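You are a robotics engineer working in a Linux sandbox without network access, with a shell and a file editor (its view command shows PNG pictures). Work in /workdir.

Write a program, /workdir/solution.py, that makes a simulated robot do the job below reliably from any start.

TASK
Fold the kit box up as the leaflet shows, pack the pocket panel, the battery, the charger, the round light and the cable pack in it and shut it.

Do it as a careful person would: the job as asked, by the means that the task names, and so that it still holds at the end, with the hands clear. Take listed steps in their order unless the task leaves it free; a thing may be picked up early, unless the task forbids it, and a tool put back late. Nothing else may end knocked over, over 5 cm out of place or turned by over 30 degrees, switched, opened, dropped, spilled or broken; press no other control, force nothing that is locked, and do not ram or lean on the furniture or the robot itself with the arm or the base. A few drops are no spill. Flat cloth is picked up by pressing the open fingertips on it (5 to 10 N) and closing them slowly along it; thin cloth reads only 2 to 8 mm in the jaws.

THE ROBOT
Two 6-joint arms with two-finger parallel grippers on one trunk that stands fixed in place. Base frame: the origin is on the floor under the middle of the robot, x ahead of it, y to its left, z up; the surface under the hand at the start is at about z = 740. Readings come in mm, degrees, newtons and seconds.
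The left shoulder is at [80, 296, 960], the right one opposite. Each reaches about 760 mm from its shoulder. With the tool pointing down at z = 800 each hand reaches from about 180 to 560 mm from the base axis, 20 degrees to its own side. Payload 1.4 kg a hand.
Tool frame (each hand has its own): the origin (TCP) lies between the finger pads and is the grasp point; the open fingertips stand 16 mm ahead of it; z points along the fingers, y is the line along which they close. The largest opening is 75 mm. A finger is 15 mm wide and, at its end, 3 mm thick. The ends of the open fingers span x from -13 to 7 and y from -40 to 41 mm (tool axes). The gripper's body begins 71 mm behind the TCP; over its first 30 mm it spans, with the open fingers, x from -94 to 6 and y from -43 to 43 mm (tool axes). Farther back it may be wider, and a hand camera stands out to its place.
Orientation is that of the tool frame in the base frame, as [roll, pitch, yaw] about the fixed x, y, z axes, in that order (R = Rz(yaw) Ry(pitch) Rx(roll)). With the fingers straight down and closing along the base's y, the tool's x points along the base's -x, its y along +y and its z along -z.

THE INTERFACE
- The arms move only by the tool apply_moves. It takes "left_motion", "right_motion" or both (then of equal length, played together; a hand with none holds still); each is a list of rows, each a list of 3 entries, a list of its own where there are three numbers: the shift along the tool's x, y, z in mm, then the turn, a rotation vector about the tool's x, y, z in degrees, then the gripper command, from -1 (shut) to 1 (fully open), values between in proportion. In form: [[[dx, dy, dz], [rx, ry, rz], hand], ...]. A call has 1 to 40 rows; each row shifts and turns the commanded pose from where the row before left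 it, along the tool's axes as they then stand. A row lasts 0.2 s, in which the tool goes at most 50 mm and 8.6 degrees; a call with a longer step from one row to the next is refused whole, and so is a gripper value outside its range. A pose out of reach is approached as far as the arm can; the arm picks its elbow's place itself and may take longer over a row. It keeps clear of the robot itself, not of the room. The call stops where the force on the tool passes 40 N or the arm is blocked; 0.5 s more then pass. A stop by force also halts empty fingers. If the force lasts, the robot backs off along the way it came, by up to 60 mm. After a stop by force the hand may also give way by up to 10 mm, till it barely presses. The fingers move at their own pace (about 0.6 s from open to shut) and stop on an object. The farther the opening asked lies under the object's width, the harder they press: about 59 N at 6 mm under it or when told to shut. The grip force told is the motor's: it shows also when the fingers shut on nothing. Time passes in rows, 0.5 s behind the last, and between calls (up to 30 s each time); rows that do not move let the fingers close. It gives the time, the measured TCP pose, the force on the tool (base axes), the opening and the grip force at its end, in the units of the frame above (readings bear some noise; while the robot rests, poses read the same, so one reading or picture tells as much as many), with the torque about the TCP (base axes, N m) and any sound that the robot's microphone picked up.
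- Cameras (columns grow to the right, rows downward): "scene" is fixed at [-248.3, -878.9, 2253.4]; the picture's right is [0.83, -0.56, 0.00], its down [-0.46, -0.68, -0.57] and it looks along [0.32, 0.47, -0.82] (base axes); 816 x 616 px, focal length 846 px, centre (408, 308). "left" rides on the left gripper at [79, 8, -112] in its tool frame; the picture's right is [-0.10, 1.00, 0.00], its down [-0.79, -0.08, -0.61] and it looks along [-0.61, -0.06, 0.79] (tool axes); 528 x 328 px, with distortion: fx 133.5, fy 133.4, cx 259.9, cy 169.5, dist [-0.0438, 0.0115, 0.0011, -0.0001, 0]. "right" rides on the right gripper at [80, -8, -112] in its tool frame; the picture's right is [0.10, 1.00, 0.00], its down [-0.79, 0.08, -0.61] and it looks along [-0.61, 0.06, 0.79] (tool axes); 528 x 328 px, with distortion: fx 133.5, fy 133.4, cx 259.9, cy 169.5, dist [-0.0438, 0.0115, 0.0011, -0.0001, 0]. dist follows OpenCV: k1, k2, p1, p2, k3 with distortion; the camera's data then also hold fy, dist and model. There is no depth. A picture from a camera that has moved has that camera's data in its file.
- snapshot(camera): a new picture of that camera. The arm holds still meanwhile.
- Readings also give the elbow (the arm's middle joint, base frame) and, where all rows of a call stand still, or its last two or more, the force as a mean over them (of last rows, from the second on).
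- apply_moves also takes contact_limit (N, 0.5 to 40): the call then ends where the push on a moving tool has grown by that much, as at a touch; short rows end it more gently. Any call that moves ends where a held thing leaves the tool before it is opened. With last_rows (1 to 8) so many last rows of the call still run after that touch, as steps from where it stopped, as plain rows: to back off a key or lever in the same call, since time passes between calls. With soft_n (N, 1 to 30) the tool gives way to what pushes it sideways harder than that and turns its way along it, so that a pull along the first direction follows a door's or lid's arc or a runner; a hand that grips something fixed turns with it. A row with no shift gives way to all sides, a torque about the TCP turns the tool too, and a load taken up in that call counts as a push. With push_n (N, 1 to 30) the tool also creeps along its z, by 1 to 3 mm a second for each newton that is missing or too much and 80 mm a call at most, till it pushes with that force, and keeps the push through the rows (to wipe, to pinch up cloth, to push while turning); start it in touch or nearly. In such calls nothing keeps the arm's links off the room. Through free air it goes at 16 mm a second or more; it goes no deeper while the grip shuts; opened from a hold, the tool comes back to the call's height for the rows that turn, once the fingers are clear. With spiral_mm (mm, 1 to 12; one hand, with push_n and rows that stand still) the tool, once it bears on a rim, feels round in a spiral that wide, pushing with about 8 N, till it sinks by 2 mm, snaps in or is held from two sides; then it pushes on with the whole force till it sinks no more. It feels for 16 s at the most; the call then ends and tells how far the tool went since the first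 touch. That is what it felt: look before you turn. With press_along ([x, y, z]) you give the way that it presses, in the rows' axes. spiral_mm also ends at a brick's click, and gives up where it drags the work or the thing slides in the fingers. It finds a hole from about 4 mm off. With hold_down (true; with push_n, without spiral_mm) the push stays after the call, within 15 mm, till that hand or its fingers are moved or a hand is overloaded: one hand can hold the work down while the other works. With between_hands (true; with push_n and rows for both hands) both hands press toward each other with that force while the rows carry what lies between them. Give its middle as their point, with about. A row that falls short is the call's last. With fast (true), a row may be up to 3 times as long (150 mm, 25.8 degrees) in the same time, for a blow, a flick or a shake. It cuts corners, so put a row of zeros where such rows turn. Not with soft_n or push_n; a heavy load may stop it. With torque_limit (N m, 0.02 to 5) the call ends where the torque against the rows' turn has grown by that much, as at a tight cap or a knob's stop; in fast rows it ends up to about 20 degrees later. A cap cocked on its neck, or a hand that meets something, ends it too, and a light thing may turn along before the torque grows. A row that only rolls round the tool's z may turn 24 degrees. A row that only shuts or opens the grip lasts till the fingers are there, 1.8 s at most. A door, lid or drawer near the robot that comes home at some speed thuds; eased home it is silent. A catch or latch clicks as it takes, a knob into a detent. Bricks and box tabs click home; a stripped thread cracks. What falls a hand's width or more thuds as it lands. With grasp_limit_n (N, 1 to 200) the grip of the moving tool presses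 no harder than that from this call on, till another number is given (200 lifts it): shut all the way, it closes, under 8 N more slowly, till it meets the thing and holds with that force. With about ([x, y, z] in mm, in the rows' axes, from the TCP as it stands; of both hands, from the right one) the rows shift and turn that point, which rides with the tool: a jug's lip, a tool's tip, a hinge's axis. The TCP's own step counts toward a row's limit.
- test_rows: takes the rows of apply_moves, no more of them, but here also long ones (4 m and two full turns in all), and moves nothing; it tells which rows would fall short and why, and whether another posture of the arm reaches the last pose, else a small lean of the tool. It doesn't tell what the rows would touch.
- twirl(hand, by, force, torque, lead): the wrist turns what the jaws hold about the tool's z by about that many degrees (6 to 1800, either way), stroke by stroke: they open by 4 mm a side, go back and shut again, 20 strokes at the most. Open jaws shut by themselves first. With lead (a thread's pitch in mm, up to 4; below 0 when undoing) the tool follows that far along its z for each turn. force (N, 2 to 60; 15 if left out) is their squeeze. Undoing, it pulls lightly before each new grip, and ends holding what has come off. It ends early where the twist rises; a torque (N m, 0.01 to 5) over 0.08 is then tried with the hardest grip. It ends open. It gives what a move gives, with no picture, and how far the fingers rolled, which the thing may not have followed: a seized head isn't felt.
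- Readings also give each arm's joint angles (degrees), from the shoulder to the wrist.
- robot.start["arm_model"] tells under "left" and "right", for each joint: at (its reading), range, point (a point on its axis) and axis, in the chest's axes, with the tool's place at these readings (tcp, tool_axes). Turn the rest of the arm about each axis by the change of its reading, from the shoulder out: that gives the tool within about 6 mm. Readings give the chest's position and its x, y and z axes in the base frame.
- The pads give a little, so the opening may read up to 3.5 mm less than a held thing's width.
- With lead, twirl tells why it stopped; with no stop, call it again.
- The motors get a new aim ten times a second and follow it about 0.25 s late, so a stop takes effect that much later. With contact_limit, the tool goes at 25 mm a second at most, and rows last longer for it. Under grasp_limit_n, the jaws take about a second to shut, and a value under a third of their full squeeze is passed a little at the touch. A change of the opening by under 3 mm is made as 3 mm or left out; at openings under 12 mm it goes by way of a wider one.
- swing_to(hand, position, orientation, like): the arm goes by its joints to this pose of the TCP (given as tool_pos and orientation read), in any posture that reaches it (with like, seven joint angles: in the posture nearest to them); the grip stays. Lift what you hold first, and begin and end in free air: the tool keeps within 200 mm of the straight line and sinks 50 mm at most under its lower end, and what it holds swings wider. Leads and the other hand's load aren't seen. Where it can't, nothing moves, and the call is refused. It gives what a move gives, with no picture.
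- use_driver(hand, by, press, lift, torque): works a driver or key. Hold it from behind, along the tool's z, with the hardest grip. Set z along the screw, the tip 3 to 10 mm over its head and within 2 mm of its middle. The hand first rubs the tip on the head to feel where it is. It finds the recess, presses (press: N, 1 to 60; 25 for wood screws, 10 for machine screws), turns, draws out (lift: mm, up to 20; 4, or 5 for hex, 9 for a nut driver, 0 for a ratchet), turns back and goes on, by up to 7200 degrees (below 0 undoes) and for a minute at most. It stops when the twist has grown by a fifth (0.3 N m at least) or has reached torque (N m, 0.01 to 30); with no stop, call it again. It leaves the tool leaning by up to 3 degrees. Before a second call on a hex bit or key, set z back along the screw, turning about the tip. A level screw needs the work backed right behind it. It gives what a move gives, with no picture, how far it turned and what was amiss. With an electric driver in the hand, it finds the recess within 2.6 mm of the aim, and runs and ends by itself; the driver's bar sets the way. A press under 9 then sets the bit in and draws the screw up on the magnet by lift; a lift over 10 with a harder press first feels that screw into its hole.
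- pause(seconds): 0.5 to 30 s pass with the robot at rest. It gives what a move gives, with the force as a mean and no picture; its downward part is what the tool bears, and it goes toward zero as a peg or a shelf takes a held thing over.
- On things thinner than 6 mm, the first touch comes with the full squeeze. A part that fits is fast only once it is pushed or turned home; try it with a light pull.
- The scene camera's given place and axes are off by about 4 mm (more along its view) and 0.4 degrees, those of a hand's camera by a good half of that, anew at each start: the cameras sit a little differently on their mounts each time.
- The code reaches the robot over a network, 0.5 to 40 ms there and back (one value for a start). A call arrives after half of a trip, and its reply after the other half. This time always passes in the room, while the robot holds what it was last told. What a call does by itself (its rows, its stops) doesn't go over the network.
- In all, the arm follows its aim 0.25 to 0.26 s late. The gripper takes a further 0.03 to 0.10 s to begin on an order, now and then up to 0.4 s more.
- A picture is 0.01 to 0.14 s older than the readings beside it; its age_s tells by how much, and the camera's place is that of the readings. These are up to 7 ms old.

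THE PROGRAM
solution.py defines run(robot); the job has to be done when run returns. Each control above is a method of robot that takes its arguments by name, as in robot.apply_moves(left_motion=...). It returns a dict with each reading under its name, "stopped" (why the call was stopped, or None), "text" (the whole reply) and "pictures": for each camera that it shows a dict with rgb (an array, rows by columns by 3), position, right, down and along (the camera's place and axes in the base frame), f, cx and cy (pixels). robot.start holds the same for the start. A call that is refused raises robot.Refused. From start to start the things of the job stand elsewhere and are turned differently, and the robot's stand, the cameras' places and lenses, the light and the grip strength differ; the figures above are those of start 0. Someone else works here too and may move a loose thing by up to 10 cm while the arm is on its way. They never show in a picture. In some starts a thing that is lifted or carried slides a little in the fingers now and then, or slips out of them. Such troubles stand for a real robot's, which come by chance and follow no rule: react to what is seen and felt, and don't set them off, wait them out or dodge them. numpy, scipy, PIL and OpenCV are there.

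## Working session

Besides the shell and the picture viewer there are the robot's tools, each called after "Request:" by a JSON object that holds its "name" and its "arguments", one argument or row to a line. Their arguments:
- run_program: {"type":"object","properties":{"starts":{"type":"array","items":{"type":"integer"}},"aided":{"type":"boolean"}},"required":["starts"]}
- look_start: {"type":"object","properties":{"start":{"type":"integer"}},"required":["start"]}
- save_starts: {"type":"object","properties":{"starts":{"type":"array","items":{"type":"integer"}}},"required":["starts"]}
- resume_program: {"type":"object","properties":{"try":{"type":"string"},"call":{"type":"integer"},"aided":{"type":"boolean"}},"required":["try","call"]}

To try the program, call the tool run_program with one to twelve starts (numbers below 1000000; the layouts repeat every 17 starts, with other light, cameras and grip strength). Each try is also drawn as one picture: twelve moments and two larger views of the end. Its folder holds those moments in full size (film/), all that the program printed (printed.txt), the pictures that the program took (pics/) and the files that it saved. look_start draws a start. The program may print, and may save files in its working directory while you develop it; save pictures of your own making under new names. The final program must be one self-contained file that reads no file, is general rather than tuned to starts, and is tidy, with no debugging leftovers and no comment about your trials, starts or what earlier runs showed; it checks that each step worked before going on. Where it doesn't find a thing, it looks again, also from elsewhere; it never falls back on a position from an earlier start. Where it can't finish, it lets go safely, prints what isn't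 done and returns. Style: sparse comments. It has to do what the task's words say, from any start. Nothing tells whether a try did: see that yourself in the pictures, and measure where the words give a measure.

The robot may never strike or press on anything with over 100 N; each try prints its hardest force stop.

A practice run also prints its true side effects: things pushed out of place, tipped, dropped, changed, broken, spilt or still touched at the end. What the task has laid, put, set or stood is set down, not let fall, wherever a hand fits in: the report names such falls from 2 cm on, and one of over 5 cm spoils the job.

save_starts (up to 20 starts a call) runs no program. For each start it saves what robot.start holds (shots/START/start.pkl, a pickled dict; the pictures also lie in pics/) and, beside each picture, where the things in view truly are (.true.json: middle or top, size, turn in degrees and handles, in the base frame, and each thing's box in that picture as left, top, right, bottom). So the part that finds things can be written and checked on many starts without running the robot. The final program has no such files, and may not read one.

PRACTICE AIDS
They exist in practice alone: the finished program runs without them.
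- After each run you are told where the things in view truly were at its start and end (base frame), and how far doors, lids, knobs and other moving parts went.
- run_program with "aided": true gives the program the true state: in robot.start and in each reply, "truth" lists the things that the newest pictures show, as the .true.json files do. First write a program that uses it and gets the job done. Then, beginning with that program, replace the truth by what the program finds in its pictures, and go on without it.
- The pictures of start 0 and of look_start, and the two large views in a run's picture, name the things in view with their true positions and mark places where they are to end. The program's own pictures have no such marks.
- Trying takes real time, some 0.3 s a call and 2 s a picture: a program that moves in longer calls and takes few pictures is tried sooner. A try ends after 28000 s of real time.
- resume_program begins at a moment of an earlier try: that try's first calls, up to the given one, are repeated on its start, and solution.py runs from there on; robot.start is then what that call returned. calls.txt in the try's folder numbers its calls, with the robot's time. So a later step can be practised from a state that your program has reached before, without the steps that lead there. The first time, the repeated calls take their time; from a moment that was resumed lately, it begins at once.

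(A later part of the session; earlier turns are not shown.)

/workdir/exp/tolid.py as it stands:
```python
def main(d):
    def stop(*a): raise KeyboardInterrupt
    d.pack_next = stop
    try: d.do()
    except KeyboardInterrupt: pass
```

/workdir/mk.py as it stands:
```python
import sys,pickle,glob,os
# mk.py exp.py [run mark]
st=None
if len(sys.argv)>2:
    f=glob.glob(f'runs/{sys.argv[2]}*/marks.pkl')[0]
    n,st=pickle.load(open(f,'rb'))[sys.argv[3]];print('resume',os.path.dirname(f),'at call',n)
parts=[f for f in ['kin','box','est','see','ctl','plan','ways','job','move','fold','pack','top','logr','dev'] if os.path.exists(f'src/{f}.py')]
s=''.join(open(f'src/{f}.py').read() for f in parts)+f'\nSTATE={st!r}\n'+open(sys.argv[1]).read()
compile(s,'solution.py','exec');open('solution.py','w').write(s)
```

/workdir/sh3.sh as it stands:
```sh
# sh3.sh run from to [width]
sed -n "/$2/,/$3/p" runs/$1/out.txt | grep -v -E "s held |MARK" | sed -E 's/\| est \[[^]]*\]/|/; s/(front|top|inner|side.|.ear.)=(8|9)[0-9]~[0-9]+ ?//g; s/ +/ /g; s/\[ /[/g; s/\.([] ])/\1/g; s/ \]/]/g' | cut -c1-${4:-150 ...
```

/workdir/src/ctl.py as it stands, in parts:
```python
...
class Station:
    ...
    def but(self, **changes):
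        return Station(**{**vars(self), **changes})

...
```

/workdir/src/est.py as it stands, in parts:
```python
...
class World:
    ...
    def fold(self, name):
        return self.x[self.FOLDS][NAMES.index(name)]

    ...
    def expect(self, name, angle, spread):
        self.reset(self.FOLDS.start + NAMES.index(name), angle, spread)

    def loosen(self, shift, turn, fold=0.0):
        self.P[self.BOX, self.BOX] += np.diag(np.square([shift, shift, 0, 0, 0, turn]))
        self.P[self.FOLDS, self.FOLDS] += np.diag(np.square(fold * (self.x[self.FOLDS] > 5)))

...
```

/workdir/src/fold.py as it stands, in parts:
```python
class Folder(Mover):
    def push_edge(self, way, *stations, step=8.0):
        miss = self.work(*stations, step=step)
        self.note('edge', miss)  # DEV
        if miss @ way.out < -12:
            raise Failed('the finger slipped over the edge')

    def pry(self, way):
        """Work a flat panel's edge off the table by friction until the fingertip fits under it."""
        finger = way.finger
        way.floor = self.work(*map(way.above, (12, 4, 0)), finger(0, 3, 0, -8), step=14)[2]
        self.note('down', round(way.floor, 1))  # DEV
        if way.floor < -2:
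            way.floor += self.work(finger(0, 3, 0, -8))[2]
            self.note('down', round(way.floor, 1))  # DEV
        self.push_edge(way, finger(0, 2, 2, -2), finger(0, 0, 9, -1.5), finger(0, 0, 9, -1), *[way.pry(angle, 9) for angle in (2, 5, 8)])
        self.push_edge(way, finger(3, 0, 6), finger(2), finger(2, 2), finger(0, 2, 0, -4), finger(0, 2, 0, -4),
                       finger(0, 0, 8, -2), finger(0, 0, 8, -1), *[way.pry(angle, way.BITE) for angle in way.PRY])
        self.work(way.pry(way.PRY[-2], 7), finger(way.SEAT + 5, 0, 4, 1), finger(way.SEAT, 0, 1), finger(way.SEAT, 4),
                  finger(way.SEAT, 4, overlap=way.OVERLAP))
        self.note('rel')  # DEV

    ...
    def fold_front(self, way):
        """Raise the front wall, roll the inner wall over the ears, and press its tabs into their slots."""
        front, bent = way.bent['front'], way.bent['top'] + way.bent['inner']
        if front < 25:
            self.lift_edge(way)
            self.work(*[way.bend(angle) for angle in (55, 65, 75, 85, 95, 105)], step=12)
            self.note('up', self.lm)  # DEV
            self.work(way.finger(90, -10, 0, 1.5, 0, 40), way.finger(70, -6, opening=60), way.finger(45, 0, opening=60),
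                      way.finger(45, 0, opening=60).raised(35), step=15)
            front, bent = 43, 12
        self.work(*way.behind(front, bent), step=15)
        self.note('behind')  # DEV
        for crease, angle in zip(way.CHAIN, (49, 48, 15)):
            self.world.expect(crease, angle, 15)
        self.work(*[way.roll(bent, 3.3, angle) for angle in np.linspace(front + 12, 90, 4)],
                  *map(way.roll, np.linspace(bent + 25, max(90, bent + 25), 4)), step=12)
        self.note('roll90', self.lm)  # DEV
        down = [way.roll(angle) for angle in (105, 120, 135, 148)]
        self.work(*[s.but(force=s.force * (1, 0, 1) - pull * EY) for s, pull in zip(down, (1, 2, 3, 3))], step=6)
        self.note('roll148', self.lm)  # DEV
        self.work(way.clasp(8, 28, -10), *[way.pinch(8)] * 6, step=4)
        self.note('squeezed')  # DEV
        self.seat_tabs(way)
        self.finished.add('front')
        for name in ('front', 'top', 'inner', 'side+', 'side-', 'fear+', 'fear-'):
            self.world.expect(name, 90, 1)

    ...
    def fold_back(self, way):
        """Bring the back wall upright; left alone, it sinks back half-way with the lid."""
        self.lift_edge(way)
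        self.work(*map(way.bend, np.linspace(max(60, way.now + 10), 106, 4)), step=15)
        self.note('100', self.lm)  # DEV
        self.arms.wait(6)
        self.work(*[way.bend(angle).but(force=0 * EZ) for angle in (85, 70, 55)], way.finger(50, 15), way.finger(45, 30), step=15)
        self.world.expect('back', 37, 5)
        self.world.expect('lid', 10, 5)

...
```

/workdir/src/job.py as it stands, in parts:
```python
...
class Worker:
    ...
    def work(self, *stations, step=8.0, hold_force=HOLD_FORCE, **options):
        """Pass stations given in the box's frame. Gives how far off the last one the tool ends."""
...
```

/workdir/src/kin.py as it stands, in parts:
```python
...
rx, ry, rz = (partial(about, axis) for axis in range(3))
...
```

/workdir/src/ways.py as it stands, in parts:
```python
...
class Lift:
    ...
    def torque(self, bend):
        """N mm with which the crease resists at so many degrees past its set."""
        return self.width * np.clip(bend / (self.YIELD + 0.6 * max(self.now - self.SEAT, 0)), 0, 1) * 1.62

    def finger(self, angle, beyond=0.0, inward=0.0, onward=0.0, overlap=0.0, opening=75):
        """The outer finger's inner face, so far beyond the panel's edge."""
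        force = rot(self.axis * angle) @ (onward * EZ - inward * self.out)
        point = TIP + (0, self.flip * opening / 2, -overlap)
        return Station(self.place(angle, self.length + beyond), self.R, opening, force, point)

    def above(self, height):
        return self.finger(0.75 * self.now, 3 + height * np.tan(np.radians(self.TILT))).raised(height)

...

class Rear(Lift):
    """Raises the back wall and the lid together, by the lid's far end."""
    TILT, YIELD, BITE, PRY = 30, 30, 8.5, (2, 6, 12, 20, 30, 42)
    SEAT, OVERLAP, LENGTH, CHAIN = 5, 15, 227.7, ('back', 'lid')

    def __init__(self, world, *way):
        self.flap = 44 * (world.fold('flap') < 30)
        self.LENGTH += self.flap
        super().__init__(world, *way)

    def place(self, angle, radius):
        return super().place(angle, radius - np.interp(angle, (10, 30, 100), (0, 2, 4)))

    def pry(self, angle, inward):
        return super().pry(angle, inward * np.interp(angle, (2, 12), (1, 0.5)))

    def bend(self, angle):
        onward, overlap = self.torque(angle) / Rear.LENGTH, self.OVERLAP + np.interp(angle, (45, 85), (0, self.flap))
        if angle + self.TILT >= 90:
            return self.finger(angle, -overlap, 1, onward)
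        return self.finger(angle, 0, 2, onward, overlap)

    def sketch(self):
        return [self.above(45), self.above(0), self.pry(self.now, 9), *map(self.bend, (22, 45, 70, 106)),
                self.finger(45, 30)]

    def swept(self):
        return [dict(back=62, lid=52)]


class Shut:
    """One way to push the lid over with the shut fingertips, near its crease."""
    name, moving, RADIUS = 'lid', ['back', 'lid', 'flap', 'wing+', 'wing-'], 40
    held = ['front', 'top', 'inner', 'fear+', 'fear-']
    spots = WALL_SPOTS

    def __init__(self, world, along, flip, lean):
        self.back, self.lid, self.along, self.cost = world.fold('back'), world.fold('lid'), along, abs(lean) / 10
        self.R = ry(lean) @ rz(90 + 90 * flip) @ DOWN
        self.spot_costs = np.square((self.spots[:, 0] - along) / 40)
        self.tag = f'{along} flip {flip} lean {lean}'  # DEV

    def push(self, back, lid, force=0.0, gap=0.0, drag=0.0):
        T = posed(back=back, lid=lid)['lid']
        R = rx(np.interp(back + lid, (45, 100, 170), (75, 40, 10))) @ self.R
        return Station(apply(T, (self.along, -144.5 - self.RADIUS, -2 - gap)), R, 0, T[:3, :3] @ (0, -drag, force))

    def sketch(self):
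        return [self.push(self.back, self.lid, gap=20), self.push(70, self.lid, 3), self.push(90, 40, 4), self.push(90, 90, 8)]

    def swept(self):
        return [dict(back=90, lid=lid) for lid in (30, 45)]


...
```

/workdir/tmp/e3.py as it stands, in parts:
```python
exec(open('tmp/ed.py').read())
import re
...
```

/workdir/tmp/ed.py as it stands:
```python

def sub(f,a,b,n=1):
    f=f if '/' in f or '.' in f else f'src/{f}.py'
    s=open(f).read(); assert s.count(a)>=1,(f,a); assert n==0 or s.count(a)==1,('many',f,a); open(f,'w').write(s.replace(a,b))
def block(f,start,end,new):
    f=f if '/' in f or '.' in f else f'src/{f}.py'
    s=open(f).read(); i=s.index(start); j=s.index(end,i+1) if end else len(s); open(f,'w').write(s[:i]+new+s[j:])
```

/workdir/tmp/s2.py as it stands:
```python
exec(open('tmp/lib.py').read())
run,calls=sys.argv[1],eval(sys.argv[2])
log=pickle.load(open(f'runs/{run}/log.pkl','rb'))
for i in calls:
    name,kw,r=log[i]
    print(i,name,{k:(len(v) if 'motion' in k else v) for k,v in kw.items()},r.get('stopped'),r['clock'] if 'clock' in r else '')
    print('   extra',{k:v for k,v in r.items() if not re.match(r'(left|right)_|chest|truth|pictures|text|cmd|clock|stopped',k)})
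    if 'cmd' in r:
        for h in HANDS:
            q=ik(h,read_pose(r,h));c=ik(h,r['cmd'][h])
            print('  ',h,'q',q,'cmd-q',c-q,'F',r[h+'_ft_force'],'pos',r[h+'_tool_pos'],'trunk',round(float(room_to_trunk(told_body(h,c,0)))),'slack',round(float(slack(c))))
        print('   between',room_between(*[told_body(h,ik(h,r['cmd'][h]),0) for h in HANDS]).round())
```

Request:
{"name": "resume_program", "arguments": {
  "try": "061_start75",
  "call": 138,
  "aided": true
}}

```text
start 75: the program ran to its end; ended at 331 s after 0 calls; force stops 0; side effects: none; picture: runs/065_start75/film.png
truly, at the start (base frame, mm): kit box middle [473.0, 50.0, 741.0], turned 179.0 degrees; pocket panel middle [641.0, -399.0, 748.0], turned 122.0 degrees; kit box inside top [473.0, 48.0, 743.0], turned 179.0 degrees; battery middle [412.0, -360.0, 749.0], turned -60.0 degrees; charger middle [467.0, 505.0, 749.0], turned 126.0 degrees; round light middle [622.0, 303.0, 749.0], turned -10.0 degrees; cable pack middle [352.0, 330.0, 749.0], turned -107.0 degrees; kit box right back ear middle [343.0, -65.0, 741.0], turned to 0.0 degrees (shut 90.0, open 0.0); kit box right front ear middle [348.0, 170.0, 741.0], turned to -0.0 degrees (shut 90.0, open 0.0); kit box right lid wing middle [350.0, -182.0, 741.0], turned to 0.0 degrees (shut 90.0, open 0.0); kit box inner wall middle [477.0, 227.0, 741.0], turned to -0.0 degrees (shut 90.0, open 0.0); kit box wall top middle [477.0, 198.0, 741.0], turned to -0.0 degrees (shut 90.0, open 0.0); kit box back wall middle [471.0, -68.0, 741.0], turned to -0.0 degrees (shut 90.0, open 0.0); kit box front wall middle [476.0, 168.0, 741.0], turned to -0.0 degrees (shut 90.0, open 0.0); kit box lid middle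 [468.0, -181.0, 741.0], turned to 0.0 degrees (shut 90.0, open 0.0); kit box right side middle [345.0, 53.0, 741.0], turned to 0.0 degrees (shut 90.0, open 0.0)
truly, at the end (base frame, mm): kit box middle [378.0, 68.0, 741.0], turned 172.0 degrees; pocket panel middle [641.0, -399.0, 748.0], turned 122.0 degrees; kit box inside top [378.0, 67.0, 743.0], turned 172.0 degrees; battery middle [412.0, -360.0, 749.0], turned -60.0 degrees; charger middle [467.0, 505.0, 749.0], turned 126.0 degrees; round light middle [622.0, 303.0, 749.0], turned -10.0 degrees; cable pack middle [352.0, 330.0, 749.0], turned -107.0 degrees; kit box wall top middle [391.0, 156.0, 795.0], turned to 84.9 degrees (shut 90.0, open 0.0); kit box inner wall middle [390.0, 152.0, 769.0], turned to 94.3 degrees (shut 90.0, open 0.0); kit box front wall middle [391.0, 159.0, 768.0], turned to 89.5 degrees (shut 90.0, open 0.0); kit box right front ear middle [319.0, 166.0, 769.0], turned to 89.6 degrees (shut 90.0, open 0.0); kit box right back ear middle [294.0, -6.0, 769.0], turned to 94.8 degrees (shut 90.0, open 0.0); kit box back wall middle [361.0, -49.0, 742.0], turned to 0.1 degrees (shut 90.0, open 0.0); kit box left front ear middle [462.0, 145.0, 769.0], turned to 89.6 degrees (shut 90.0, open 0.0); kit box right side middle [277.0, 83.0, 768.0], turned to 88.9 degrees (shut 90.0, open 0.0); kit box left side middle [479.0, 54.0, 768.0], turned to 88.9 degrees (shut 90.0, open 0.0)
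truly, parts that move: kit box right back ear turns from 90 (shut) to 0 (open) degrees: 0 at the start, -27.9 to 159.6 on the way, 94.8 at the end; kit box right front ear turns from 90 (shut) to 0 (open) degrees: -0 at the start, -27.9 to 149.7 on the way, 89.6 at the end; kit box right lid wing turns from 90 (shut) to 0 (open) degrees: 0 at the start, 0 to 0.1 on the way, 0.1 at the end; kit box inner wall turns from 90 (shut) to 0 (open) degrees: -0 at the start, -0 to 109.3 on the way, 94.3 at the end; kit box wall top turns from 90 (shut) to 0 (open) degrees: -0 at the start, -0 to 98 on the way, 84.9 at the end; kit box back wall turns from 90 (shut) to 0 (open) degrees: -0 at the start, -0.6 to 0.3 on the way, 0.1 at the end; kit box front wall turns from 90 (shut) to 0 (open) degrees: -0 at the start, -0 to 90.5 on the way, 89.5 at the end; kit box lid turns from 90 (shut) to 0 (open) degrees: 0 at the start, 0 to 0.5 on the way, 0 at the end
```

```bash
cd /workdir; sh sh3.sh $(ls runs | tail -1) "PLA" "real" 190
```

```text
(no output)
```

```bash
cd /workdir; cat runs/065*/out.txt; grep -n "20\b" src/est.py
```

```text
Traceback (most recent call last):
  File "solution.py", line 2158, in run
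    try: main(d)
         ~~~~^^^
  File "solution.py", line 2167, in main
    try: d.do()
         ~~~~^^
  File "solution.py", line 2047, in do
    self.mark('cal')  # DEV
    ~~~~~~~~~^^^^^^^
  File "solution.py", line 2133, in mark
    s.marks[name] = (s.r.n, base64.b64encode(zlib.compress(pickle.dumps(d))).decode())
                                                           ~~~~~~~~~~~~^^^
AttributeError: Can't get local object 'main.<locals>.stop'

real 0 cpu 2
146:        for size in (40, 20, 10, 5, 2):
```

```bash
cd /workdir; sed -i 's/d.pack_next = stop/Dev.pack_next = stop/' exp/tolid.py; python3 mk.py exp/tolid.py 061_start75 front
```

```text
resume runs/061_start75 at call 138
```

Request:
{"name": "resume_program", "arguments": {
  "try": "061_start75",
  "call": 138,
  "aided": true
}}

```text
start 75: the program ran to its end; ended at 753 s after 108 calls; force stops 0; side effects: none; picture: runs/066_start75/film.png
truly, at the start (base frame, mm): kit box middle [473.0, 50.0, 741.0], turned 179.0 degrees; pocket panel middle [641.0, -399.0, 748.0], turned 122.0 degrees; kit box inside top [473.0, 48.0, 743.0], turned 179.0 degrees; battery middle [412.0, -360.0, 749.0], turned -60.0 degrees; charger middle [467.0, 505.0, 749.0], turned 126.0 degrees; round light middle [622.0, 303.0, 749.0], turned -10.0 degrees; cable pack middle [352.0, 330.0, 749.0], turned -107.0 degrees; kit box right back ear middle [343.0, -65.0, 741.0], turned to 0.0 degrees (shut 90.0, open 0.0); kit box right front ear middle [348.0, 170.0, 741.0], turned to -0.0 degrees (shut 90.0, open 0.0); kit box right lid wing middle [350.0, -182.0, 741.0], turned to 0.0 degrees (shut 90.0, open 0.0); kit box inner wall middle [477.0, 227.0, 741.0], turned to -0.0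 degrees (shut 90.0, open 0.0); kit box wall top middle [477.0, 198.0, 741.0], turned to -0.0 degrees (shut 90.0, open 0.0); kit box back wall middle [471.0, -68.0, 741.0], turned to -0.0 degrees (shut 90.0, open 0.0); kit box front wall middle [476.0, 168.0, 741.0], turned to -0.0 degrees (shut 90.0, open 0.0); kit box lid middle [468.0, -181.0, 741.0], turned to 0.0 degrees (shut 90.0, open 0.0); kit box right side middle [345.0, 53.0, 741.0], turned to 0.0 degrees (shut 90.0, open 0.0)
truly, at the end (base frame, mm): kit box middle [378.0, 86.0, 741.0], turned -173.0 degrees; pocket panel middle [641.0, -399.0, 748.0], turned 122.0 degrees; kit box inside top [378.0, 84.0, 743.0], turned -173.0 degrees; battery middle [412.0, -360.0, 749.0], turned -60.0 degrees; charger middle [467.0, 505.0, 749.0], turned 126.0 degrees; round light middle [622.0, 303.0, 749.0], turned -10.0 degrees; cable pack middle [352.0, 330.0, 749.0], turned -107.0 degrees; kit box wall top middle [367.0, 174.0, 795.0], turned to 84.8 degrees (shut 90.0, open 0.0); kit box inner wall middle [368.0, 170.0, 769.0], turned to 94.3 degrees (shut 90.0, open 0.0); kit box front wall middle [367.0, 177.0, 768.0], turned to 89.5 degrees (shut 90.0, open 0.0); kit box right lid wing middle [288.0, -161.0, 742.0], turned to 0.2 degrees (shut 90.0, open 0.0); kit box right side middle [277.0, 74.0, 768.0], turned to 89.4 degrees (shut 90.0, open 0.0); kit box lid middle [405.0, -144.0, 742.0], turned to -0.0 degrees (shut 90.0, open 0.0); kit box lid flap middle [417.0, -251.0, 742.0], turned to 0.3 degrees (shut 90.0, open 0.0); kit box right back ear middle [316.0, -8.0, 768.0], turned to 94.7 degrees (shut 90.0, open 0.0); kit box left side middle [479.0, 98.0, 768.0], turned to 88.9 degrees (shut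 90.0, open 0.0)
truly, parts that move: kit box right back ear turns from 90 (shut) to 0 (open) degrees: 0 at the start, 0 to 94.8 on the way, 94.7 at the end; kit box right front ear turns from 90 (shut) to 0 (open) degrees: -0 at the start, -0 to 89.6 on the way, 89.6 at the end; kit box right lid wing turns from 90 (shut) to 0 (open) degrees: 0 at the start, 0 to 0.2 on the way, 0.2 at the end; kit box inner wall turns from 90 (shut) to 0 (open) degrees: -0 at the start, -0 to 94.3 on the way, 94.3 at the end; kit box wall top turns from 90 (shut) to 0 (open) degrees: -0 at the start, -0 to 84.9 on the way, 84.8 at the end; kit box back wall turns from 90 (shut) to 0 (open) degrees: -0 at the start, -0 to 0.3 on the way, 0 at the end; kit box front wall turns from 90 (shut) to 0 (open) degrees: -0 at the start, -0 to 89.5 on the way, 89.5 at the end; kit box lid turns from 90 (shut) to 0 (open) degrees: 0 at the start, -0.4 to 4.9 on the way, -0 at the end
```

```bash
cd /workdir; sh sh3.sh $(ls runs | tail -1) "PLA\|Trace" "real" 150 | grep -v -E "s (down|hold) " | head -70
```

```text
PLAN back right [-30 -91.5] flip -1 lean 0 cost 7.1 [0 4.2 30 30 30]
358s look [199, 390] #141 b378,68,-8 FW=90 iw=94 lbe=95 ls=89 rbe=95 rfe=90 rs=89 wt=85 | 
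367s edge [-2.7 0.8 -0.1] #144 b378,68,-8 l=5 lf=1 F [1 -5.3 -1.1] w75
375s edge [1.9 9.7 3] #145 b378,68,-8 F [-1.6 -0.1 -1.4] w75
381s rel #146 b378,68,-8 l=-0 F [-0.4 -0.2 1.1] w75
389s edge [0.2 7 1.9] #147 b378,68,-8 F [-0.7 0 -0.3] w75
393s 100 [2.2 1.7 1.7] #148 b378,68,-8 F [-2.7 -3.2 -0.9] w75
406s look [205, 365] #153 b378,68,-8 | 
PLAN back right [0 -91.5] flip -1 lean 0 cost 7.1 [0 4 30 30 30]
438s look [200, 357] #156 b378,68,-8 | 
446s edge [-2.6 14 5.1] #159 b378,68,-8 F [-1.6 -0 -0.8] w75
Trying again, as the finger slipped over the edge.
452s look [176, 317, 270] #165 b378,68,-8 | 
PLAN back right [-30 -91.5] flip -1 lean 0 cost 8.0 [1.5 3.6 30 30 30]
483s look [194, 388] #168 b378,68,-8 | 
491s edge [-3.7 20 7.6] #171 b378,68,-8 lf=0 F [1 0.3 -1] w75
Trying again, as the finger slipped over the edge.
497s look [232, 306, 272] #177 b378,68,-8 | 
PLAN back right [30 -91.5] flip -1 lean 0 cost 8.4 [0 6.9 30 -30 60]
527s look [192, 335] #180 b378,68,-8 | top=78~3 
534s edge [-2 20.2 6] #183 b378,68,-8 F [0.1 -0.6 -0.8] w75
Trying again, as the finger slipped over the edge.
541s look [181, 325, 271] #189 b381,67,-8 | top=73~4 
PLAN back right [0 -91.5] flip -1 lean 0 cost 8.9 [1.5 4.2 30 30 30]
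572s look [196, 353] #192 b381,67,-8 | top=74~3 
580s edge [-3.4 16.9 6.1] #195 b381,67,-8 F [-1.8 -0.3 -0.2] w75
Trying again, as the finger slipped over the edge.
586s look [178, 337, 273] #201 b381,67,-8 | top=68~4 
PLAN back right [0 -91.5] flip -1 lean 12 cost 9.0 [3 4.4 30 30 30]
613s look [201, 335] #204 b381,67,-8 | top=75~3 
621s edge [-5.3 16.3 4.1] #207 b381,67,-8 F [-0.8 -0.9 -0.2] w75
Trying again, as the finger slipped over the edge.
627s look [176, 341, 269] #213 b381,67,-8 | top=68~4 
PLACE 8 [376 90 8]
TOUCH -1 left [-101.5 -45 27.5] [0 0 -1] tilt 0
654s look [176, 171] #216 b381,67,-8 | top=68~4 
662s slid [2 -1 -1] #218 b378,87,7 F [-0.7 0.9 -1] w36
663s look [173, 209, 320] #222 b378,87,7 | top=69~4 
PLAN back right [-30 -91.5] flip -1 lean 12 cost 7.7 [3 0.1 15 0 30]
692s look [279, 325] #225 b378,87,7 | top=74~3 
700s edge [-8.2 21.2 5.6] #228 b378,87,7 F [-0.4 -0.2 -1.7] w75
Trying again, as the finger slipped over the edge.
706s look [261, 239, 346] #234 b378,86,7 | top=65~4 
PLAN back right [-30 -91.5] flip -1 lean 24 cost 7.7 [6 0.1 15 0 30]
738s look [282, 322] #237 b378,86,7 | top=73~3 bear-=101~9
746s edge [-9.1 17.6 3.1] #240 b378,86,7 F [0.6 -0.3 -1.2] w75
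Trying again, as the finger slipped over the edge.
753s look [266, 269, 343] #246 b378,86,7 | top=63~3 inner=103~9 bear-=103~10
FAILED a step keeps failing ['do']
real 477 cpu 268
```

```bash
cd /workdir; cat > tmp/e4.py <<'E'
exec(open('tmp/ed.py').read())
block('ways',"class Rear(Lift):","class Shut:",'''class Rear(Lift):
    """Raises the back wall and the lid together, by the flap's edge or, once that is folded, by its crease."""
    SEAT, YIELD, BITE, PRY = 2.5, 30, 8.5, (2, 6, 12, 20, 30, 42)
    OVERLAP, LENGTH, CHAIN = 8, 227.7, ('back', 'lid')

    def __init__(self, world, *way):
        self.flap, self.TILT = (44, 7) if world.fold('flap') < 30 else (0, 30)
        self.LENGTH += self.flap
        super().__init__(world, *way)

    def place(self, angle, radius):
        return super().place(angle, radius - np.interp(angle, (10, 30, 100), (0, 2, 4)))

    def pry(self, angle, inward):
        return super().pry(angle, inward * np.interp(angle, (2, 12), (1, 0.5)))

    def bend(self, angle):
        onward, overlap = self.torque(angle) / Rear.LENGTH, np.interp(angle, (5, 45, 85), (self.OVERLAP, 18, 15 + self.flap))
        tilt = np.interp(angle, (5, 25), (self.TILT, 30))
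        station = self.finger(angle, -overlap, 1, onward) if angle + tilt >= 90 else self.finger(angle, 0, 2, onward, overlap)
        return station.but(R=rx(tilt - self.TILT) @ self.R)

    def leave(self, angle, beyond):
        return self.finger(angle, beyond).but(R=self.bend(angle).R)

    def sketch(self):
        return [self.above(45), self.above(0), self.pry(self.now, 9), *map(self.bend, (22, 45, 70, 106)), self.leave(45, 20)]

    def swept(self):
        return [dict(back=62, lid=52)]


''')
sub('fold',"way.finger(50, 15), way.finger(45, 30), step=15)","way.leave(50, 10), way.leave(45, 20), step=15)")
sub('fold',"            self.world.expect(name, 90, 1)","            self.world.expect(name, 89.5, 0)")
sub('est',"""        self.P[self.FOLDS, self.FOLDS] += np.diag(np.square(fold * (self.x[self.FOLDS] > 5)))""","""        free = (self.x[self.FOLDS] > 5) & (self.P.diagonal()[self.FOLDS] > 1e-4)
        self.P[self.FOLDS, self.FOLDS] += np.diag(np.square(fold * free))""")
E
python3 tmp/e4.py; python3 mk.py exp/tolid.py 061_start75 front
```

```text
resume runs/061_start75 at call 138
```

Request:
{"name": "resume_program", "arguments": {
  "try": "061_start75",
  "call": 138,
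  "aided": true
}}

```text
start 75: the program ran to its end; ended at 643 s after 112 calls; force stops 1, the hardest at 40 N; side effects: none; picture: runs/067_start75/film.png
truly, at the start (base frame, mm): kit box middle [473.0, 50.0, 741.0], turned 179.0 degrees; pocket panel middle [641.0, -399.0, 748.0], turned 122.0 degrees; kit box inside top [473.0, 48.0, 743.0], turned 179.0 degrees; battery middle [412.0, -360.0, 749.0], turned -60.0 degrees; charger middle [467.0, 505.0, 749.0], turned 126.0 degrees; round light middle [622.0, 303.0, 749.0], turned -10.0 degrees; cable pack middle [352.0, 330.0, 749.0], turned -107.0 degrees; kit box right back ear middle [343.0, -65.0, 741.0], turned to 0.0 degrees (shut 90.0, open 0.0); kit box right front ear middle [348.0, 170.0, 741.0], turned to -0.0 degrees (shut 90.0, open 0.0); kit box right lid wing middle [350.0, -182.0, 741.0], turned to 0.0 degrees (shut 90.0, open 0.0); kit box inner wall middle [477.0, 227.0, 741.0], turned to -0.0 degrees (shut 90.0, open 0.0); kit box wall top middle [477.0, 198.0, 741.0], turned to -0.0 degrees (shut 90.0, open 0.0); kit box back wall middle [471.0, -68.0, 741.0], turned to -0.0 degrees (shut 90.0, open 0.0); kit box front wall middle [476.0, 168.0, 741.0], turned to -0.0 degrees (shut 90.0, open 0.0); kit box lid middle [468.0, -181.0, 741.0], turned to 0.0 degrees (shut 90.0, open 0.0); kit box right side middle [345.0, 53.0, 741.0], turned to 0.0 degrees (shut 90.0, open 0.0)
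truly, at the end (base frame, mm): kit box middle [389.0, 65.0, 741.0], turned 171.0 degrees; pocket panel middle [641.0, -399.0, 748.0], turned 122.0 degrees; kit box inside top [389.0, 63.0, 743.0], turned 171.0 degrees; battery middle [412.0, -360.0, 749.0], turned -60.0 degrees; charger middle [467.0, 505.0, 749.0], turned 126.0 degrees; round light middle [622.0, 303.0, 749.0], turned -10.0 degrees; cable pack middle [352.0, 330.0, 749.0], turned -107.0 degrees; kit box right back ear middle [305.0, -10.0, 768.0], turned to 93.5 degrees (shut 90.0, open 0.0); kit box right side middle [289.0, 80.0, 768.0], turned to 90.0 degrees (shut 90.0, open 0.0); kit box right lid wing middle [244.0, -102.0, 830.0], turned to 0.4 degrees (shut 90.0, open 0.0); kit box back wall middle [371.0, -52.0, 746.0], turned to 9.8 degrees (shut 90.0, open 0.0); kit box lid middle [361.0, -119.0, 827.0], turned to 51.4 degrees (shut 90.0, open 0.0); kit box right front ear middle [332.0, 163.0, 768.0], turned to 89.6 degrees (shut 90.0, open 0.0); kit box wall top middle [403.0, 152.0, 795.0], turned to 84.8 degrees (shut 90.0, open 0.0); kit box left back ear middle [448.0, -32.0, 769.0], turned to 93.5 degrees (shut 90.0, open 0.0); kit box inner wall middle [402.0, 148.0, 769.0], turned to 94.4 degrees (shut 90.0, open 0.0)
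truly, parts that move: kit box right back ear turns from 90 (shut) to 0 (open) degrees: 0 at the start, 0 to 94.8 on the way, 93.5 at the end; kit box right front ear turns from 90 (shut) to 0 (open) degrees: -0 at the start, -0 to 89.6 on the way, 89.6 at the end; kit box right lid wing turns from 90 (shut) to 0 (open) degrees: 0 at the start, 0 to 0.5 on the way, 0.4 at the end; kit box inner wall turns from 90 (shut) to 0 (open) degrees: -0 at the start, -0 to 94.4 on the way, 94.4 at the end; kit box wall top turns from 90 (shut) to 0 (open) degrees: -0 at the start, -0 to 84.9 on the way, 84.8 at the end; kit box back wall turns from 90 (shut) to 0 (open) degrees: -0 at the start, -0 to 9.8 on the way, 9.8 at the end; kit box front wall turns from 90 (shut) to 0 (open) degrees: -0 at the start, -0 to 89.5 on the way, 89.5 at the end; kit box lid turns from 90 (shut) to 0 (open) degrees: 0 at the start, -0.8 to 110.7 on the way, 51.4 at the end
```

```bash
cd /workdir; sh sh3.sh $(ls runs | tail -1) "PLA\|Trace" "real" 130 | grep -v -E "s (down|hold) " | head -60
```

```text
PLAN back right [-30 -91.5] flip -1 lean 0 cost 7.1 [0 4.2 30 30 30]
360s look [196, 272] #141 b378,68,-8 FW=90 iw=94 lbe=95 ls=89 rbe=95 rfe=90 rs=89 wt=85 | 
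367s edge [-0.3 -0 -1.2] #144 b378,68,-8 l=5 F [-0.1 -5 -1.4] w75
!! 145 stopped in row 32 (left hand): the force on the tool passed its limit at 40 N (the readings are from after the stop); the c
380s look [177, 318, 265] #151 b377,68,-8 l=-1 | 
PLAN back right [0 -91.5] flip -1 lean 0 cost 6.7 [0 3.6 30 30 30]
412s look [185, 213] #154 b377,68,-8 lfe=90 | 
419s edge [0.1 -0.3 -0.3] #157 b377,68,-8 l=6 F [-3.1 -6.9 1.1] w75
428s edge [2.4 8 -2.6] #158 b377,68,-8 l=35 lf=3 F [-2.9 -2.3 -0.6] w75
434s rel #159 b377,68,-8 l=4 lf=1 F [-0.7 -0.2 1.1] w75
442s edge [1.2 4.5 0.7] #160 b377,68,-8 l=36 F [2.8 -0 -0.5] w75
446s 100 [1.2 -0.5 -0.7] #161 b377,68,-8 F [-1.6 -3.1 -1.1] w75
REGAIN [123, 234] [126, 294] [378 69 -8] [('back', 3), ('lid', 53)]
460s look [126, 294] #166 b377,68,-8 l=55 | back=3~1 lid=53~1 
PLAN back right [-30 -91.5] flip -1 lean 12 cost 7.4 [3 1 30 30 30]
492s look [172, 259] #169 b377,68,-8 | back=2~1 lid=53~1 
499s edge [-0 4.2 0.8] #172 b377,68,-8 F [0.7 0.9 -0.2] w75
503s 100 [-1.6 -1.2 -1.5] #173 b377,68,-8 BW=9 l=111 F [-1 -2.7 -0.4] w75
regain [161, 217] [166, 205] [377 69 -8] [('back', -23), ('lid', 86)]
517s look [161, 217] #178 b377,68,-8 BW=1 l=57 | back=29~2 lid=6~3 
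TOUCH 1 left [-101.5 -45 27.5] [0 -0.2 -1] tilt 29
523s look [74, 0] #181 b377,68,-8 | back=29~2 lid=6~3 
532s slid [2.4 3.3 -4.5] #183 b378,68,-8 BW=6 l=50 F [2 -2.9 -1.8] w36
regain [115, 12, 153] [19, 0, 0] [377 162 1] [('base', 9)]
533s look [115, 12, 153] #187 b378,68,-8 | back=29~1 lid=7~2 
TOUCH 1 left [-101.5 -45 27.5] [0 -0.2 -1] tilt 29
regain [78, 12] [75, 14] [381 75 -8] []
539s look [78, 12] #190 b378,68,-8 | back=29~1 lid=7~2 
548s slid [1.2 1 -3] #192 b380,67,-9 F [0.7 -0.7 -1.8] w36
regain [112, 13, 158] [0, 0, 0] [385 169 -1] [('base', 10)]
549s look [112, 13, 158] #196 b380,67,-9 | back=29~1 lid=11~1 
TOUCH 1 left [-101.5 -45 27.5] [0 -0.2 -1] tilt 29
556s look [87, 13] #199 b380,67,-9 | back=29~1 lid=11~1 
564s slid [1.2 2.3 -2.7] #201 b382,67,-8 F [0.3 0.1 -2] w36
regain [116, 13, 159] [45, 13, 19] [398 163 -8] []
566s look [116, 13, 159] #205 b382,67,-8 | back=30~1 lid=10~1 
TOUCH 1 left [-101.5 -45 27.5] [0 -0.2 -1] tilt 30
572s look [88, 12] #208 b382,67,-8 | back=30~1 lid=10~1 
580s slid [-1.2 2.2 -2] #210 b384,67,-9 BW=8 l=48 F [0.2 -0.9 0.2] w36
regain [126, 14, 168] [44, 0, 23] [398 153 -9] []
581s look [126, 14, 168] #214 b384,67,-9 | back=31~1 lid=11~1 
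TOUCH 1 left [-101.5 -45 27.5] [0 -0.3 -0.9] tilt 31
587s look [78, 14] #217 b384,67,-9 | back=31~1 lid=11~1 
595s slid [-0.1 2.9 -2.5] #219 b384,66,-9 l=51 F [0.5 -0 -0.9] w36
regain [102, 0, 161] [0, 28, 0] [395 173 7] [('base', 20)]
596s look [102, 0, 161] #223 b384,66,-9 | back=32~1 lid=12~2 
TOUCH 1 left [-101.5 -45 27.5] [0 -0.3 -0.9] tilt 32
602s look [80, 0] #226 b384,66,-9 | back=32~1 lid=12~2 
610s slid [1.6 1 -1.4] #228 b387,66,-9 BW=9 F [-1 1.5 -0.5] w36
regain [108, 0, 166] [0, 23, 0] [406 176 7] [('base', 21)]
612s look [108, 0, 166] #232 b387,66,-9 | back=32~1 lid=14~2 
TOUCH 1 left [-101.5 -45 27.5] [0 -0.3 -0.9] tilt 32
618s look [80, 0] #235 b387,66,-9 | back=32~1 lid=14~2 
626s slid [1.3 2.3 -2.5] #237 b389,65,-9 F [0.1 0.4 -0.9] w36
regain [108, 0, 166] [0, 23, 0] [409 177 8] [('base', 23)]
628s look [108, 0, 166] #241 b389,65,-9 | back=32~1 lid=14~2 
TOUCH 1 left [-101.5 -45 27.5] [0 -0.3 -0.9] tilt 32
634s look [82, 0] #244 b389,65,-9 | back=32~1 lid=14~2 
642s slid [-0.6 1.3 -1.8] #246 b389,65,-9 F [0.1 1 -1.2] w36
regain [106, 0, 166] [0, 21, 0] [413 172 9] [('base', 23)]
```

```bash
cd /workdir; for r in 061_start75 061_start77 061_start91; do sh sh3.sh $r "PLAN back" "GRIP" 110 | grep -E "edge|rel|100"; done; python3 tmp/s2.py 067_start75 "[7]" | cut -c1-200; cat > tmp/t7.py <<'E'
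import pickle
log=pickle.load(open('runs/067_start75/log.pkl','rb'))
for i in range(18,27):
    print(i+138,log[i][0],{t['name'][8:]:round(t['now']) for t in log[i][2].get('truth',[]) if t['name'][8:] in('back wall','lid','lid flap')},log[i][2].get('right_tool_pos'))
E
python3 tmp/t7.py
```

```text
504s edge [-2.3 11 1.5] #209 b363,86,15 BW=7 l=6 F [1.2 -3.9 0.2] w75
511s edge [-1.9 5.3 -3.4] #210 b363,86,15 BW=32 l=14 F [0.1 -0.9 -0.4] w75
516s rel #211 b363,86,15 BW=8 l=-1 F [-0.2 -0.8 0.3] w75
522s edge [-0.1 2.6 0.1] #212 b363,86,15 BW=37 l=11 F [4.2 -1.2 -1.3] w75
526s 100 [-2.3 -2.1 -1.9] #213 b363,86,15 BW=91 l=20 F [1 -0.2 0.3] w75
542s edge [-1.5 1 0.3] #223 b379,85,16 BW=4 l=5 F [-0.3 -5.2 -1.1] w75
550s edge [-0.3 4.9 -0.8] #224 b379,85,16 BW=22 l=26 F [-2.5 -1.3 -1.4] w74
555s rel #225 b379,85,16 BW=3 l=8 F [-0.4 -0.7 1.3] w74
561s edge [0.8 3.8 0.9] #226 b379,85,16 BW=27 l=25 F [-3.8 -0.4 -2.1] w74
565s 100 [1.7 -1.1 2.9] #227 b379,85,16 BW=87 F [-3.8 -2.4 -2] w74
566s edge [-0 1.4 -1.2] #223 b366,-70,-172 BW=4 l=5 F [1.4 -5.7 0.6] w75
573s edge [-1.5 4.7 -0.6] #224 b366,-71,-172 BW=23 l=26 F [-0.7 -2.5 -2.1] w75
578s rel #225 b366,-71,-172 BW=3 l=7 F [1.2 -1.1 0.7] w75
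585s edge [-2.5 3.1 -0.2] #226 b366,-71,-172 BW=28 l=23 F [1.6 -1.3 -2.2] w75
589s 100 [-1.3 -2.1 -3.3] #227 b366,-71,-172 BW=88 F [0.9 -2.5 -1.7] w75
7 apply_moves {'right_motion': 40, 'left_motion': 40} stopped in row 32 (left hand): the force on the tool passed its limit at 40 N (the readings are from after the stop); the commanded pose is now th
   extra {"left joints allow a turn about the tool's z of": [90.0, -150.0], "right joints allow a turn about the tool's z of": [100.0, -140.0], 'stops so far': '1, the hardest at 40 N'}
   left q [-21.   46.5  94.1  33.6 -29.7 -26.7] cmd-q [-0.3  1.5  1.1 -2.8  7.1 -2.8] F [0.0, 1.2, 4.3] pos [407.4, 96.4, 759.3] trunk 120 slack 57
   right q [  9.6   7.9 120.4  48.5   9.6 -17.4] cmd-q [  7.7  -1.1 -13.8  12.2   1.3  -8.3] F [0.1, -0.2, -0.3] pos [306.7, -216.8, 879.0] trunk 109 slack 27
   between 260.0
156 apply_moves {'lid flap': 1, 'lid': -1} [330.0, -258.7, 759.7]
157 apply_moves {'lid flap': 1, 'lid': 6} [330.9, -250.0, 798.2]
158 apply_moves {'lid flap': 3, 'lid': 35} [344.0, -177.4, 940.3]
159 apply_moves {'lid flap': 1, 'lid': 4} [330.2, -258.8, 764.7]
160 apply_moves {'lid flap': 2, 'lid': 36} [343.6, -173.5, 950.6]
161 apply_moves {'lid flap': 1} [375.8, 58.5, 977.8]
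162 pause {'lid flap': 1} [375.8, 58.7, 977.9]
163 apply_moves {'lid flap': 1} [339.6, -202.2, 977.2]
164 apply_moves {'lid flap': 1} [339.7, -202.1, 977.3]
```

```bash
cd /workdir; cat > tmp/e5.py <<'E'
exec(open('tmp/ed.py').read())
sub('ways',"""    SEAT, YIELD, BITE, PRY = 2.5, 30, 8.5, (2, 6, 12, 20, 30, 42)
    OVERLAP, LENGTH, CHAIN = 8, 227.7, ('back', 'lid')
""","""    SEAT, YIELD, PRY, OVERLAP, LENGTH, CHAIN = 8, 30, (), 10, 227.7, ('back', 'lid')
""")
block('ways',"""        onward, overlap = self.torque(angle) / Rear.LENGTH""","    def leave(",'''        """The finger leans in under the edge, then draws outward so that the back wall rises and the lid stays straight."""
        onward, inward = self.torque(angle) / Rear.LENGTH, np.interp(angle, (8, 15, 22, 45), (6, 3, 1, -1))
        overlap = np.interp(angle, (8, 15, 30, 106), (0, 8, 22 + 0.8 * self.flap, 15 + 0.8 * self.flap))
        tilt = np.interp(angle, (8, 15, 22, 45, 85), (self.TILT, 40, 52, 52, 30))
        if angle + tilt >= 90:
            return self.finger(angle, -overlap, inward, onward).but(R=rx(tilt - self.TILT) @ self.R)
        return self.finger(angle, 0, inward, onward, overlap).but(R=rx(tilt - self.TILT) @ self.R)

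''')
block('fold',"""        self.push_edge(way, finger(3, 0, 6), finger(2)""","""        self.note('rel')""",'''        if way.PRY:
            self.push_edge(way, finger(3, 0, 6), finger(2), finger(2, 2), finger(0, 2, 0, -4), finger(0, 2, 0, -4),
                           finger(0, 0, 8, -2), finger(0, 0, 8, -1), *[way.pry(angle, way.BITE) for angle in way.PRY])
            self.work(way.pry(way.PRY[-2], 7), finger(way.SEAT + 5, 0, 4, 1), finger(way.SEAT, 0, 1), finger(way.SEAT, 4),
                      finger(way.SEAT, 4, overlap=way.OVERLAP))
''')
E
python3 tmp/e5.py; python3 mk.py exp/tolid.py 061_start75 front
```

```text
resume runs/061_start75 at call 138
```

Request:
{"name": "resume_program", "arguments": {
  "try": "061_start75",
  "call": 138,
  "aided": true
}}

```text
start 75: the program ran to its end; ended at 736 s after 131 calls; force stops 0; side effects: none; picture: runs/068_start75/film.png
truly, at the start (base frame, mm): kit box middle [473.0, 50.0, 741.0], turned 179.0 degrees; pocket panel middle [641.0, -399.0, 748.0], turned 122.0 degrees; kit box inside top [473.0, 48.0, 743.0], turned 179.0 degrees; battery middle [412.0, -360.0, 749.0], turned -60.0 degrees; charger middle [467.0, 505.0, 749.0], turned 126.0 degrees; round light middle [622.0, 303.0, 749.0], turned -10.0 degrees; cable pack middle [352.0, 330.0, 749.0], turned -107.0 degrees; kit box right back ear middle [343.0, -65.0, 741.0], turned to 0.0 degrees (shut 90.0, open 0.0); kit box right front ear middle [348.0, 170.0, 741.0], turned to -0.0 degrees (shut 90.0, open 0.0); kit box right lid wing middle [350.0, -182.0, 741.0], turned to 0.0 degrees (shut 90.0, open 0.0); kit box inner wall middle [477.0, 227.0, 741.0], turned to -0.0 degrees (shut 90.0, open 0.0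); kit box wall top middle [477.0, 198.0, 741.0], turned to -0.0 degrees (shut 90.0, open 0.0); kit box back wall middle [471.0, -68.0, 741.0], turned to -0.0 degrees (shut 90.0, open 0.0); kit box front wall middle [476.0, 168.0, 741.0], turned to -0.0 degrees (shut 90.0, open 0.0); kit box lid middle [468.0, -181.0, 741.0], turned to 0.0 degrees (shut 90.0, open 0.0); kit box right side middle [345.0, 53.0, 741.0], turned to 0.0 degrees (shut 90.0, open 0.0)
truly, at the end (base frame, mm): kit box middle [364.0, 85.0, 741.0], turned -164.0 degrees; pocket panel middle [641.0, -399.0, 748.0], turned 122.0 degrees; kit box inside top [364.0, 83.0, 743.0], turned -164.0 degrees; battery middle [412.0, -360.0, 749.0], turned -60.0 degrees; charger middle [467.0, 505.0, 749.0], turned 126.0 degrees; round light middle [622.0, 303.0, 749.0], turned -10.0 degrees; cable pack middle [352.0, 330.0, 749.0], turned -107.0 degrees; kit box right side middle [266.0, 57.0, 768.0], turned to 89.7 degrees (shut 90.0, open 0.0); kit box right back ear middle [318.0, -18.0, 768.0], turned to 93.8 degrees (shut 90.0, open 0.0); kit box back wall middle [395.0, -26.0, 755.0], turned to 30.1 degrees (shut 90.0, open 0.0); kit box right lid wing middle [327.0, -134.0, 836.0], turned to 95.7 degrees (shut 90.0, open 0.0); kit box wall top middle [339.0, 170.0, 795.0], turned to 84.8 degrees (shut 90.0, open 0.0); kit box inner wall middle [340.0, 166.0, 769.0], turned to 94.4 degrees (shut 90.0, open 0.0); kit box front wall middle [338.0, 173.0, 768.0], turned to 89.5 degrees (shut 90.0, open 0.0); kit box left back ear middle [457.0, 22.0, 769.0], turned to 93.8 degrees (shut 90.0, open 0.0); kit box lid middle [421.0, -116.0, 817.0], turned to 4.4 degrees (shut 90.0, open 0.0)
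truly, parts that move: kit box right back ear turns from 90 (shut) to 0 (open) degrees: 0 at the start, 0 to 94.8 on the way, 93.8 at the end; kit box right front ear turns from 90 (shut) to 0 (open) degrees: -0 at the start, -0 to 89.6 on the way, 89.6 at the end; kit box right lid wing turns from 90 (shut) to 0 (open) degrees: 0 at the start, 0 to 162.5 on the way, 95.7 at the end; kit box inner wall turns from 90 (shut) to 0 (open) degrees: -0 at the start, -0 to 94.4 on the way, 94.4 at the end; kit box wall top turns from 90 (shut) to 0 (open) degrees: -0 at the start, -0 to 84.9 on the way, 84.8 at the end; kit box back wall turns from 90 (shut) to 0 (open) degrees: -0 at the start, -0 to 39 on the way, 30.1 at the end; kit box front wall turns from 90 (shut) to 0 (open) degrees: -0 at the start, -0 to 89.5 on the way, 89.5 at the end; kit box lid turns from 90 (shut) to 0 (open) degrees: 0 at the start, -0.1 to 20.9 on the way, 4.4 at the end
```

```bash
cd /workdir; sh sh3.sh $(ls runs | tail -1) "PLA\|Trace" "real" 120 | grep -v -E "s (down|hold|rel) " | head -48
```

```text
PLAN back right [-30 -91.5] flip -1 lean 0 cost 7.5 [0 5 42 0 -30]
363s look [188, 249] #141 b378,68,-8 FW=90 iw=94 lbe=95 ls=89 rbe=95 rs=89 wt=85 | 
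370s edge [-0.5 0.1 -0.5] #144 b378,68,-8 BW=4 l=5 F [0.5 -5.3 -2] w75
378s edge [-0.5 3.5 4.2] #145 b378,68,-8 BW=0 rfe=90 F [-0.4 0.1 -1.6] w75
382s 100 [1 6.1 5.4] #146 b378,68,-8 F [-1.5 -2.3 -2.1] w75
396s look [179, 331] #151 b378,68,-8 l=-0 | 
PLAN back right [0 -91.5] flip -1 lean 0 cost 7.7 [0 7 42 30 30]
428s look [167, 222] #154 b378,68,-8 lfe=90 | 
437s edge [1.4 -0.7 -1] #157 b378,68,-8 l=5 F [-0 -6.2 -2.4] w75
444s edge [0.5 2.5 1.1] #158 b378,68,-8 l=13 lf=1 F [-0.2 -0.8 -1.3] w75
448s 100 [2.4 2.8 2.9] #159 b378,68,-8 l=21 F [1.9 -0.1 -0] w75
462s look [180, 330] #164 b378,68,-8 BW=39 | back=39~1 lid=9~1 
TOUCH 1 left [-101.5 -45 27.5] [0 -0.3 -0.9] tilt 39
468s look [99, 23] #167 b378,68,-8 l=7 | back=39~1 lid=9~1 
476s slid [0.8 0.3 -1.9] #169 b374,49,-8 TILT38 F [0.6 -0 -0.5] w36
477s look [174, 154, 263] #173 b374,49,-8 TILT38 | base=38~0 back=37~1 lid=7~1 
PLAN wing+ right [97 -218] flip 1 lean 0 cost 33.1 [31.4 1.6 30 -30 -200]
510s look [112, 126] #176 b374,49,-8 TILT38 l=6 | base=38~0 back=37~0 lid=7~0 
518s edge [0 2.1 -2] #179 b374,47,-8 TILT40 llw=5 F [8.7 -0.1 -2.3] w75
521s edge [0 2.4 -2.8] #180 b374,47,-8 TILT40 llw=25 F [13.7 0.6 -0.9] w75
525s edge [4.7 1.3 -3.4] #182 b374,47,-8 TILT40 llw=33 F [11.2 0.8 -1.1] w75
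528s over [-0.6 1.2 -0.6] #183 b374,47,-8 TILT40 llw=159 F [2.2 0.4 4.5] w30
540s look [109, 128] #192 b375,52,-8 TILT35 BW=35 llw=95 | base=38~1 back=37~1 lid=6~1 wing+=93~1 
PLACE 3 [362 90 16]
TOUCH 0 left [-101.5 -45 27.5] [0 -0.5 -0.9] tilt 38
570s look [141, 142] #195 b375,52,-8 TILT35 | base=37~1 back=37~1 lid=5~1 wing+=94~0 
578s slid [3.2 -1.7 -0.7] #197 b367,72,16 TILT35 F [-0.5 1 -1] w36
579s look [157, 185, 278] #201 b367,72,16 TILT35 | base=35~0 back=35~0 lid=4~0 wing+=94~0 
PLAN wing- right [-97 -218] flip -1 lean 0 cost 3.9 [0 3.4 30 60 -200]
589s look [131, 140] #204 b367,72,16 TILT35 | base=35~0 back=35~0 lid=4~0 wing+=94~0 
596s edge [-0.2 -1.5 -0.6] #207 b368,69,16 TILT38 rlw=7 F [-9.9 -1.3 -3.5] w75
599s edge [74.2 3.8 14.1] #208 b368,69,16 TILT38 rlw=0 F [-0.6 1.3 -0.6] w75
Trying again, as the finger slipped over the edge.
REGAIN [96, 112, 129] [183, 226, 310] [363 88 16] [('base', 0), ('back', 29)]
607s look [183, 226, 310] #214 b362,87,16 BW=29 | back=29~0 lid=4~0 wing+=89~1 
TOUCH 1 right [-101.5 -45 27.5] [-0 -0.2 -1] tilt 29
615s look [199, 179] #217 b362,87,16 | back=29~0 lid=4~0 wing+=89~1 
623s slid [2.3 -0.6 -1.5] #219 b366,75,15 TILT29 F [2.3 1.2 -1.7] w36
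624s look [197, 161, 261] #223 b366,75,15 TILT29 | base=29~0 back=29~0 lid=4~0 wing+=89~0 
PLAN wing- right [-97 -218] flip -1 lean -12 cost 4.1 [3 1 30 30 -200]
633s look [126, 141] #226 b366,75,15 TILT29 | base=29~0 back=29~0 lid=4~0 wing+=89~0 
640s edge [-1.2 -1.6 -0.6] #229 b367,73,15 TILT31 rlw=8 F [-10.1 -0 -2.5] w75
644s edge [-0.8 -1.2 -0.4] #230 b367,73,15 TILT31 rlw=30 F [-15.3 1 -0.5] w75
648s edge [-5.6 -1.6 -2.6] #232 b367,73,15 TILT31 rlw=37 F [-8.3 -1.4 -2.6] w75
650s over [7.7 -1.4 -1.3] #233 b367,73,15 TILT31 rlw=162 F [-2.2 1.2 3.5] w30
662s look [127, 135] #242 b367,74,15 TILT29 rlw=96 | base=30~0 back=29~0 lid=4~0 wing+=89~1 wing-=94~1
PLAN flap right [-25 -317.7] flip -1 lean 0 cost 32.4 [31.5 0.2 15 -30 -200]
691s look [185, 168] #245 b367,74,15 TILT29 | base=29~0 back=29~0 lid=4~0 wing+=89~0 wing-=94~0
```

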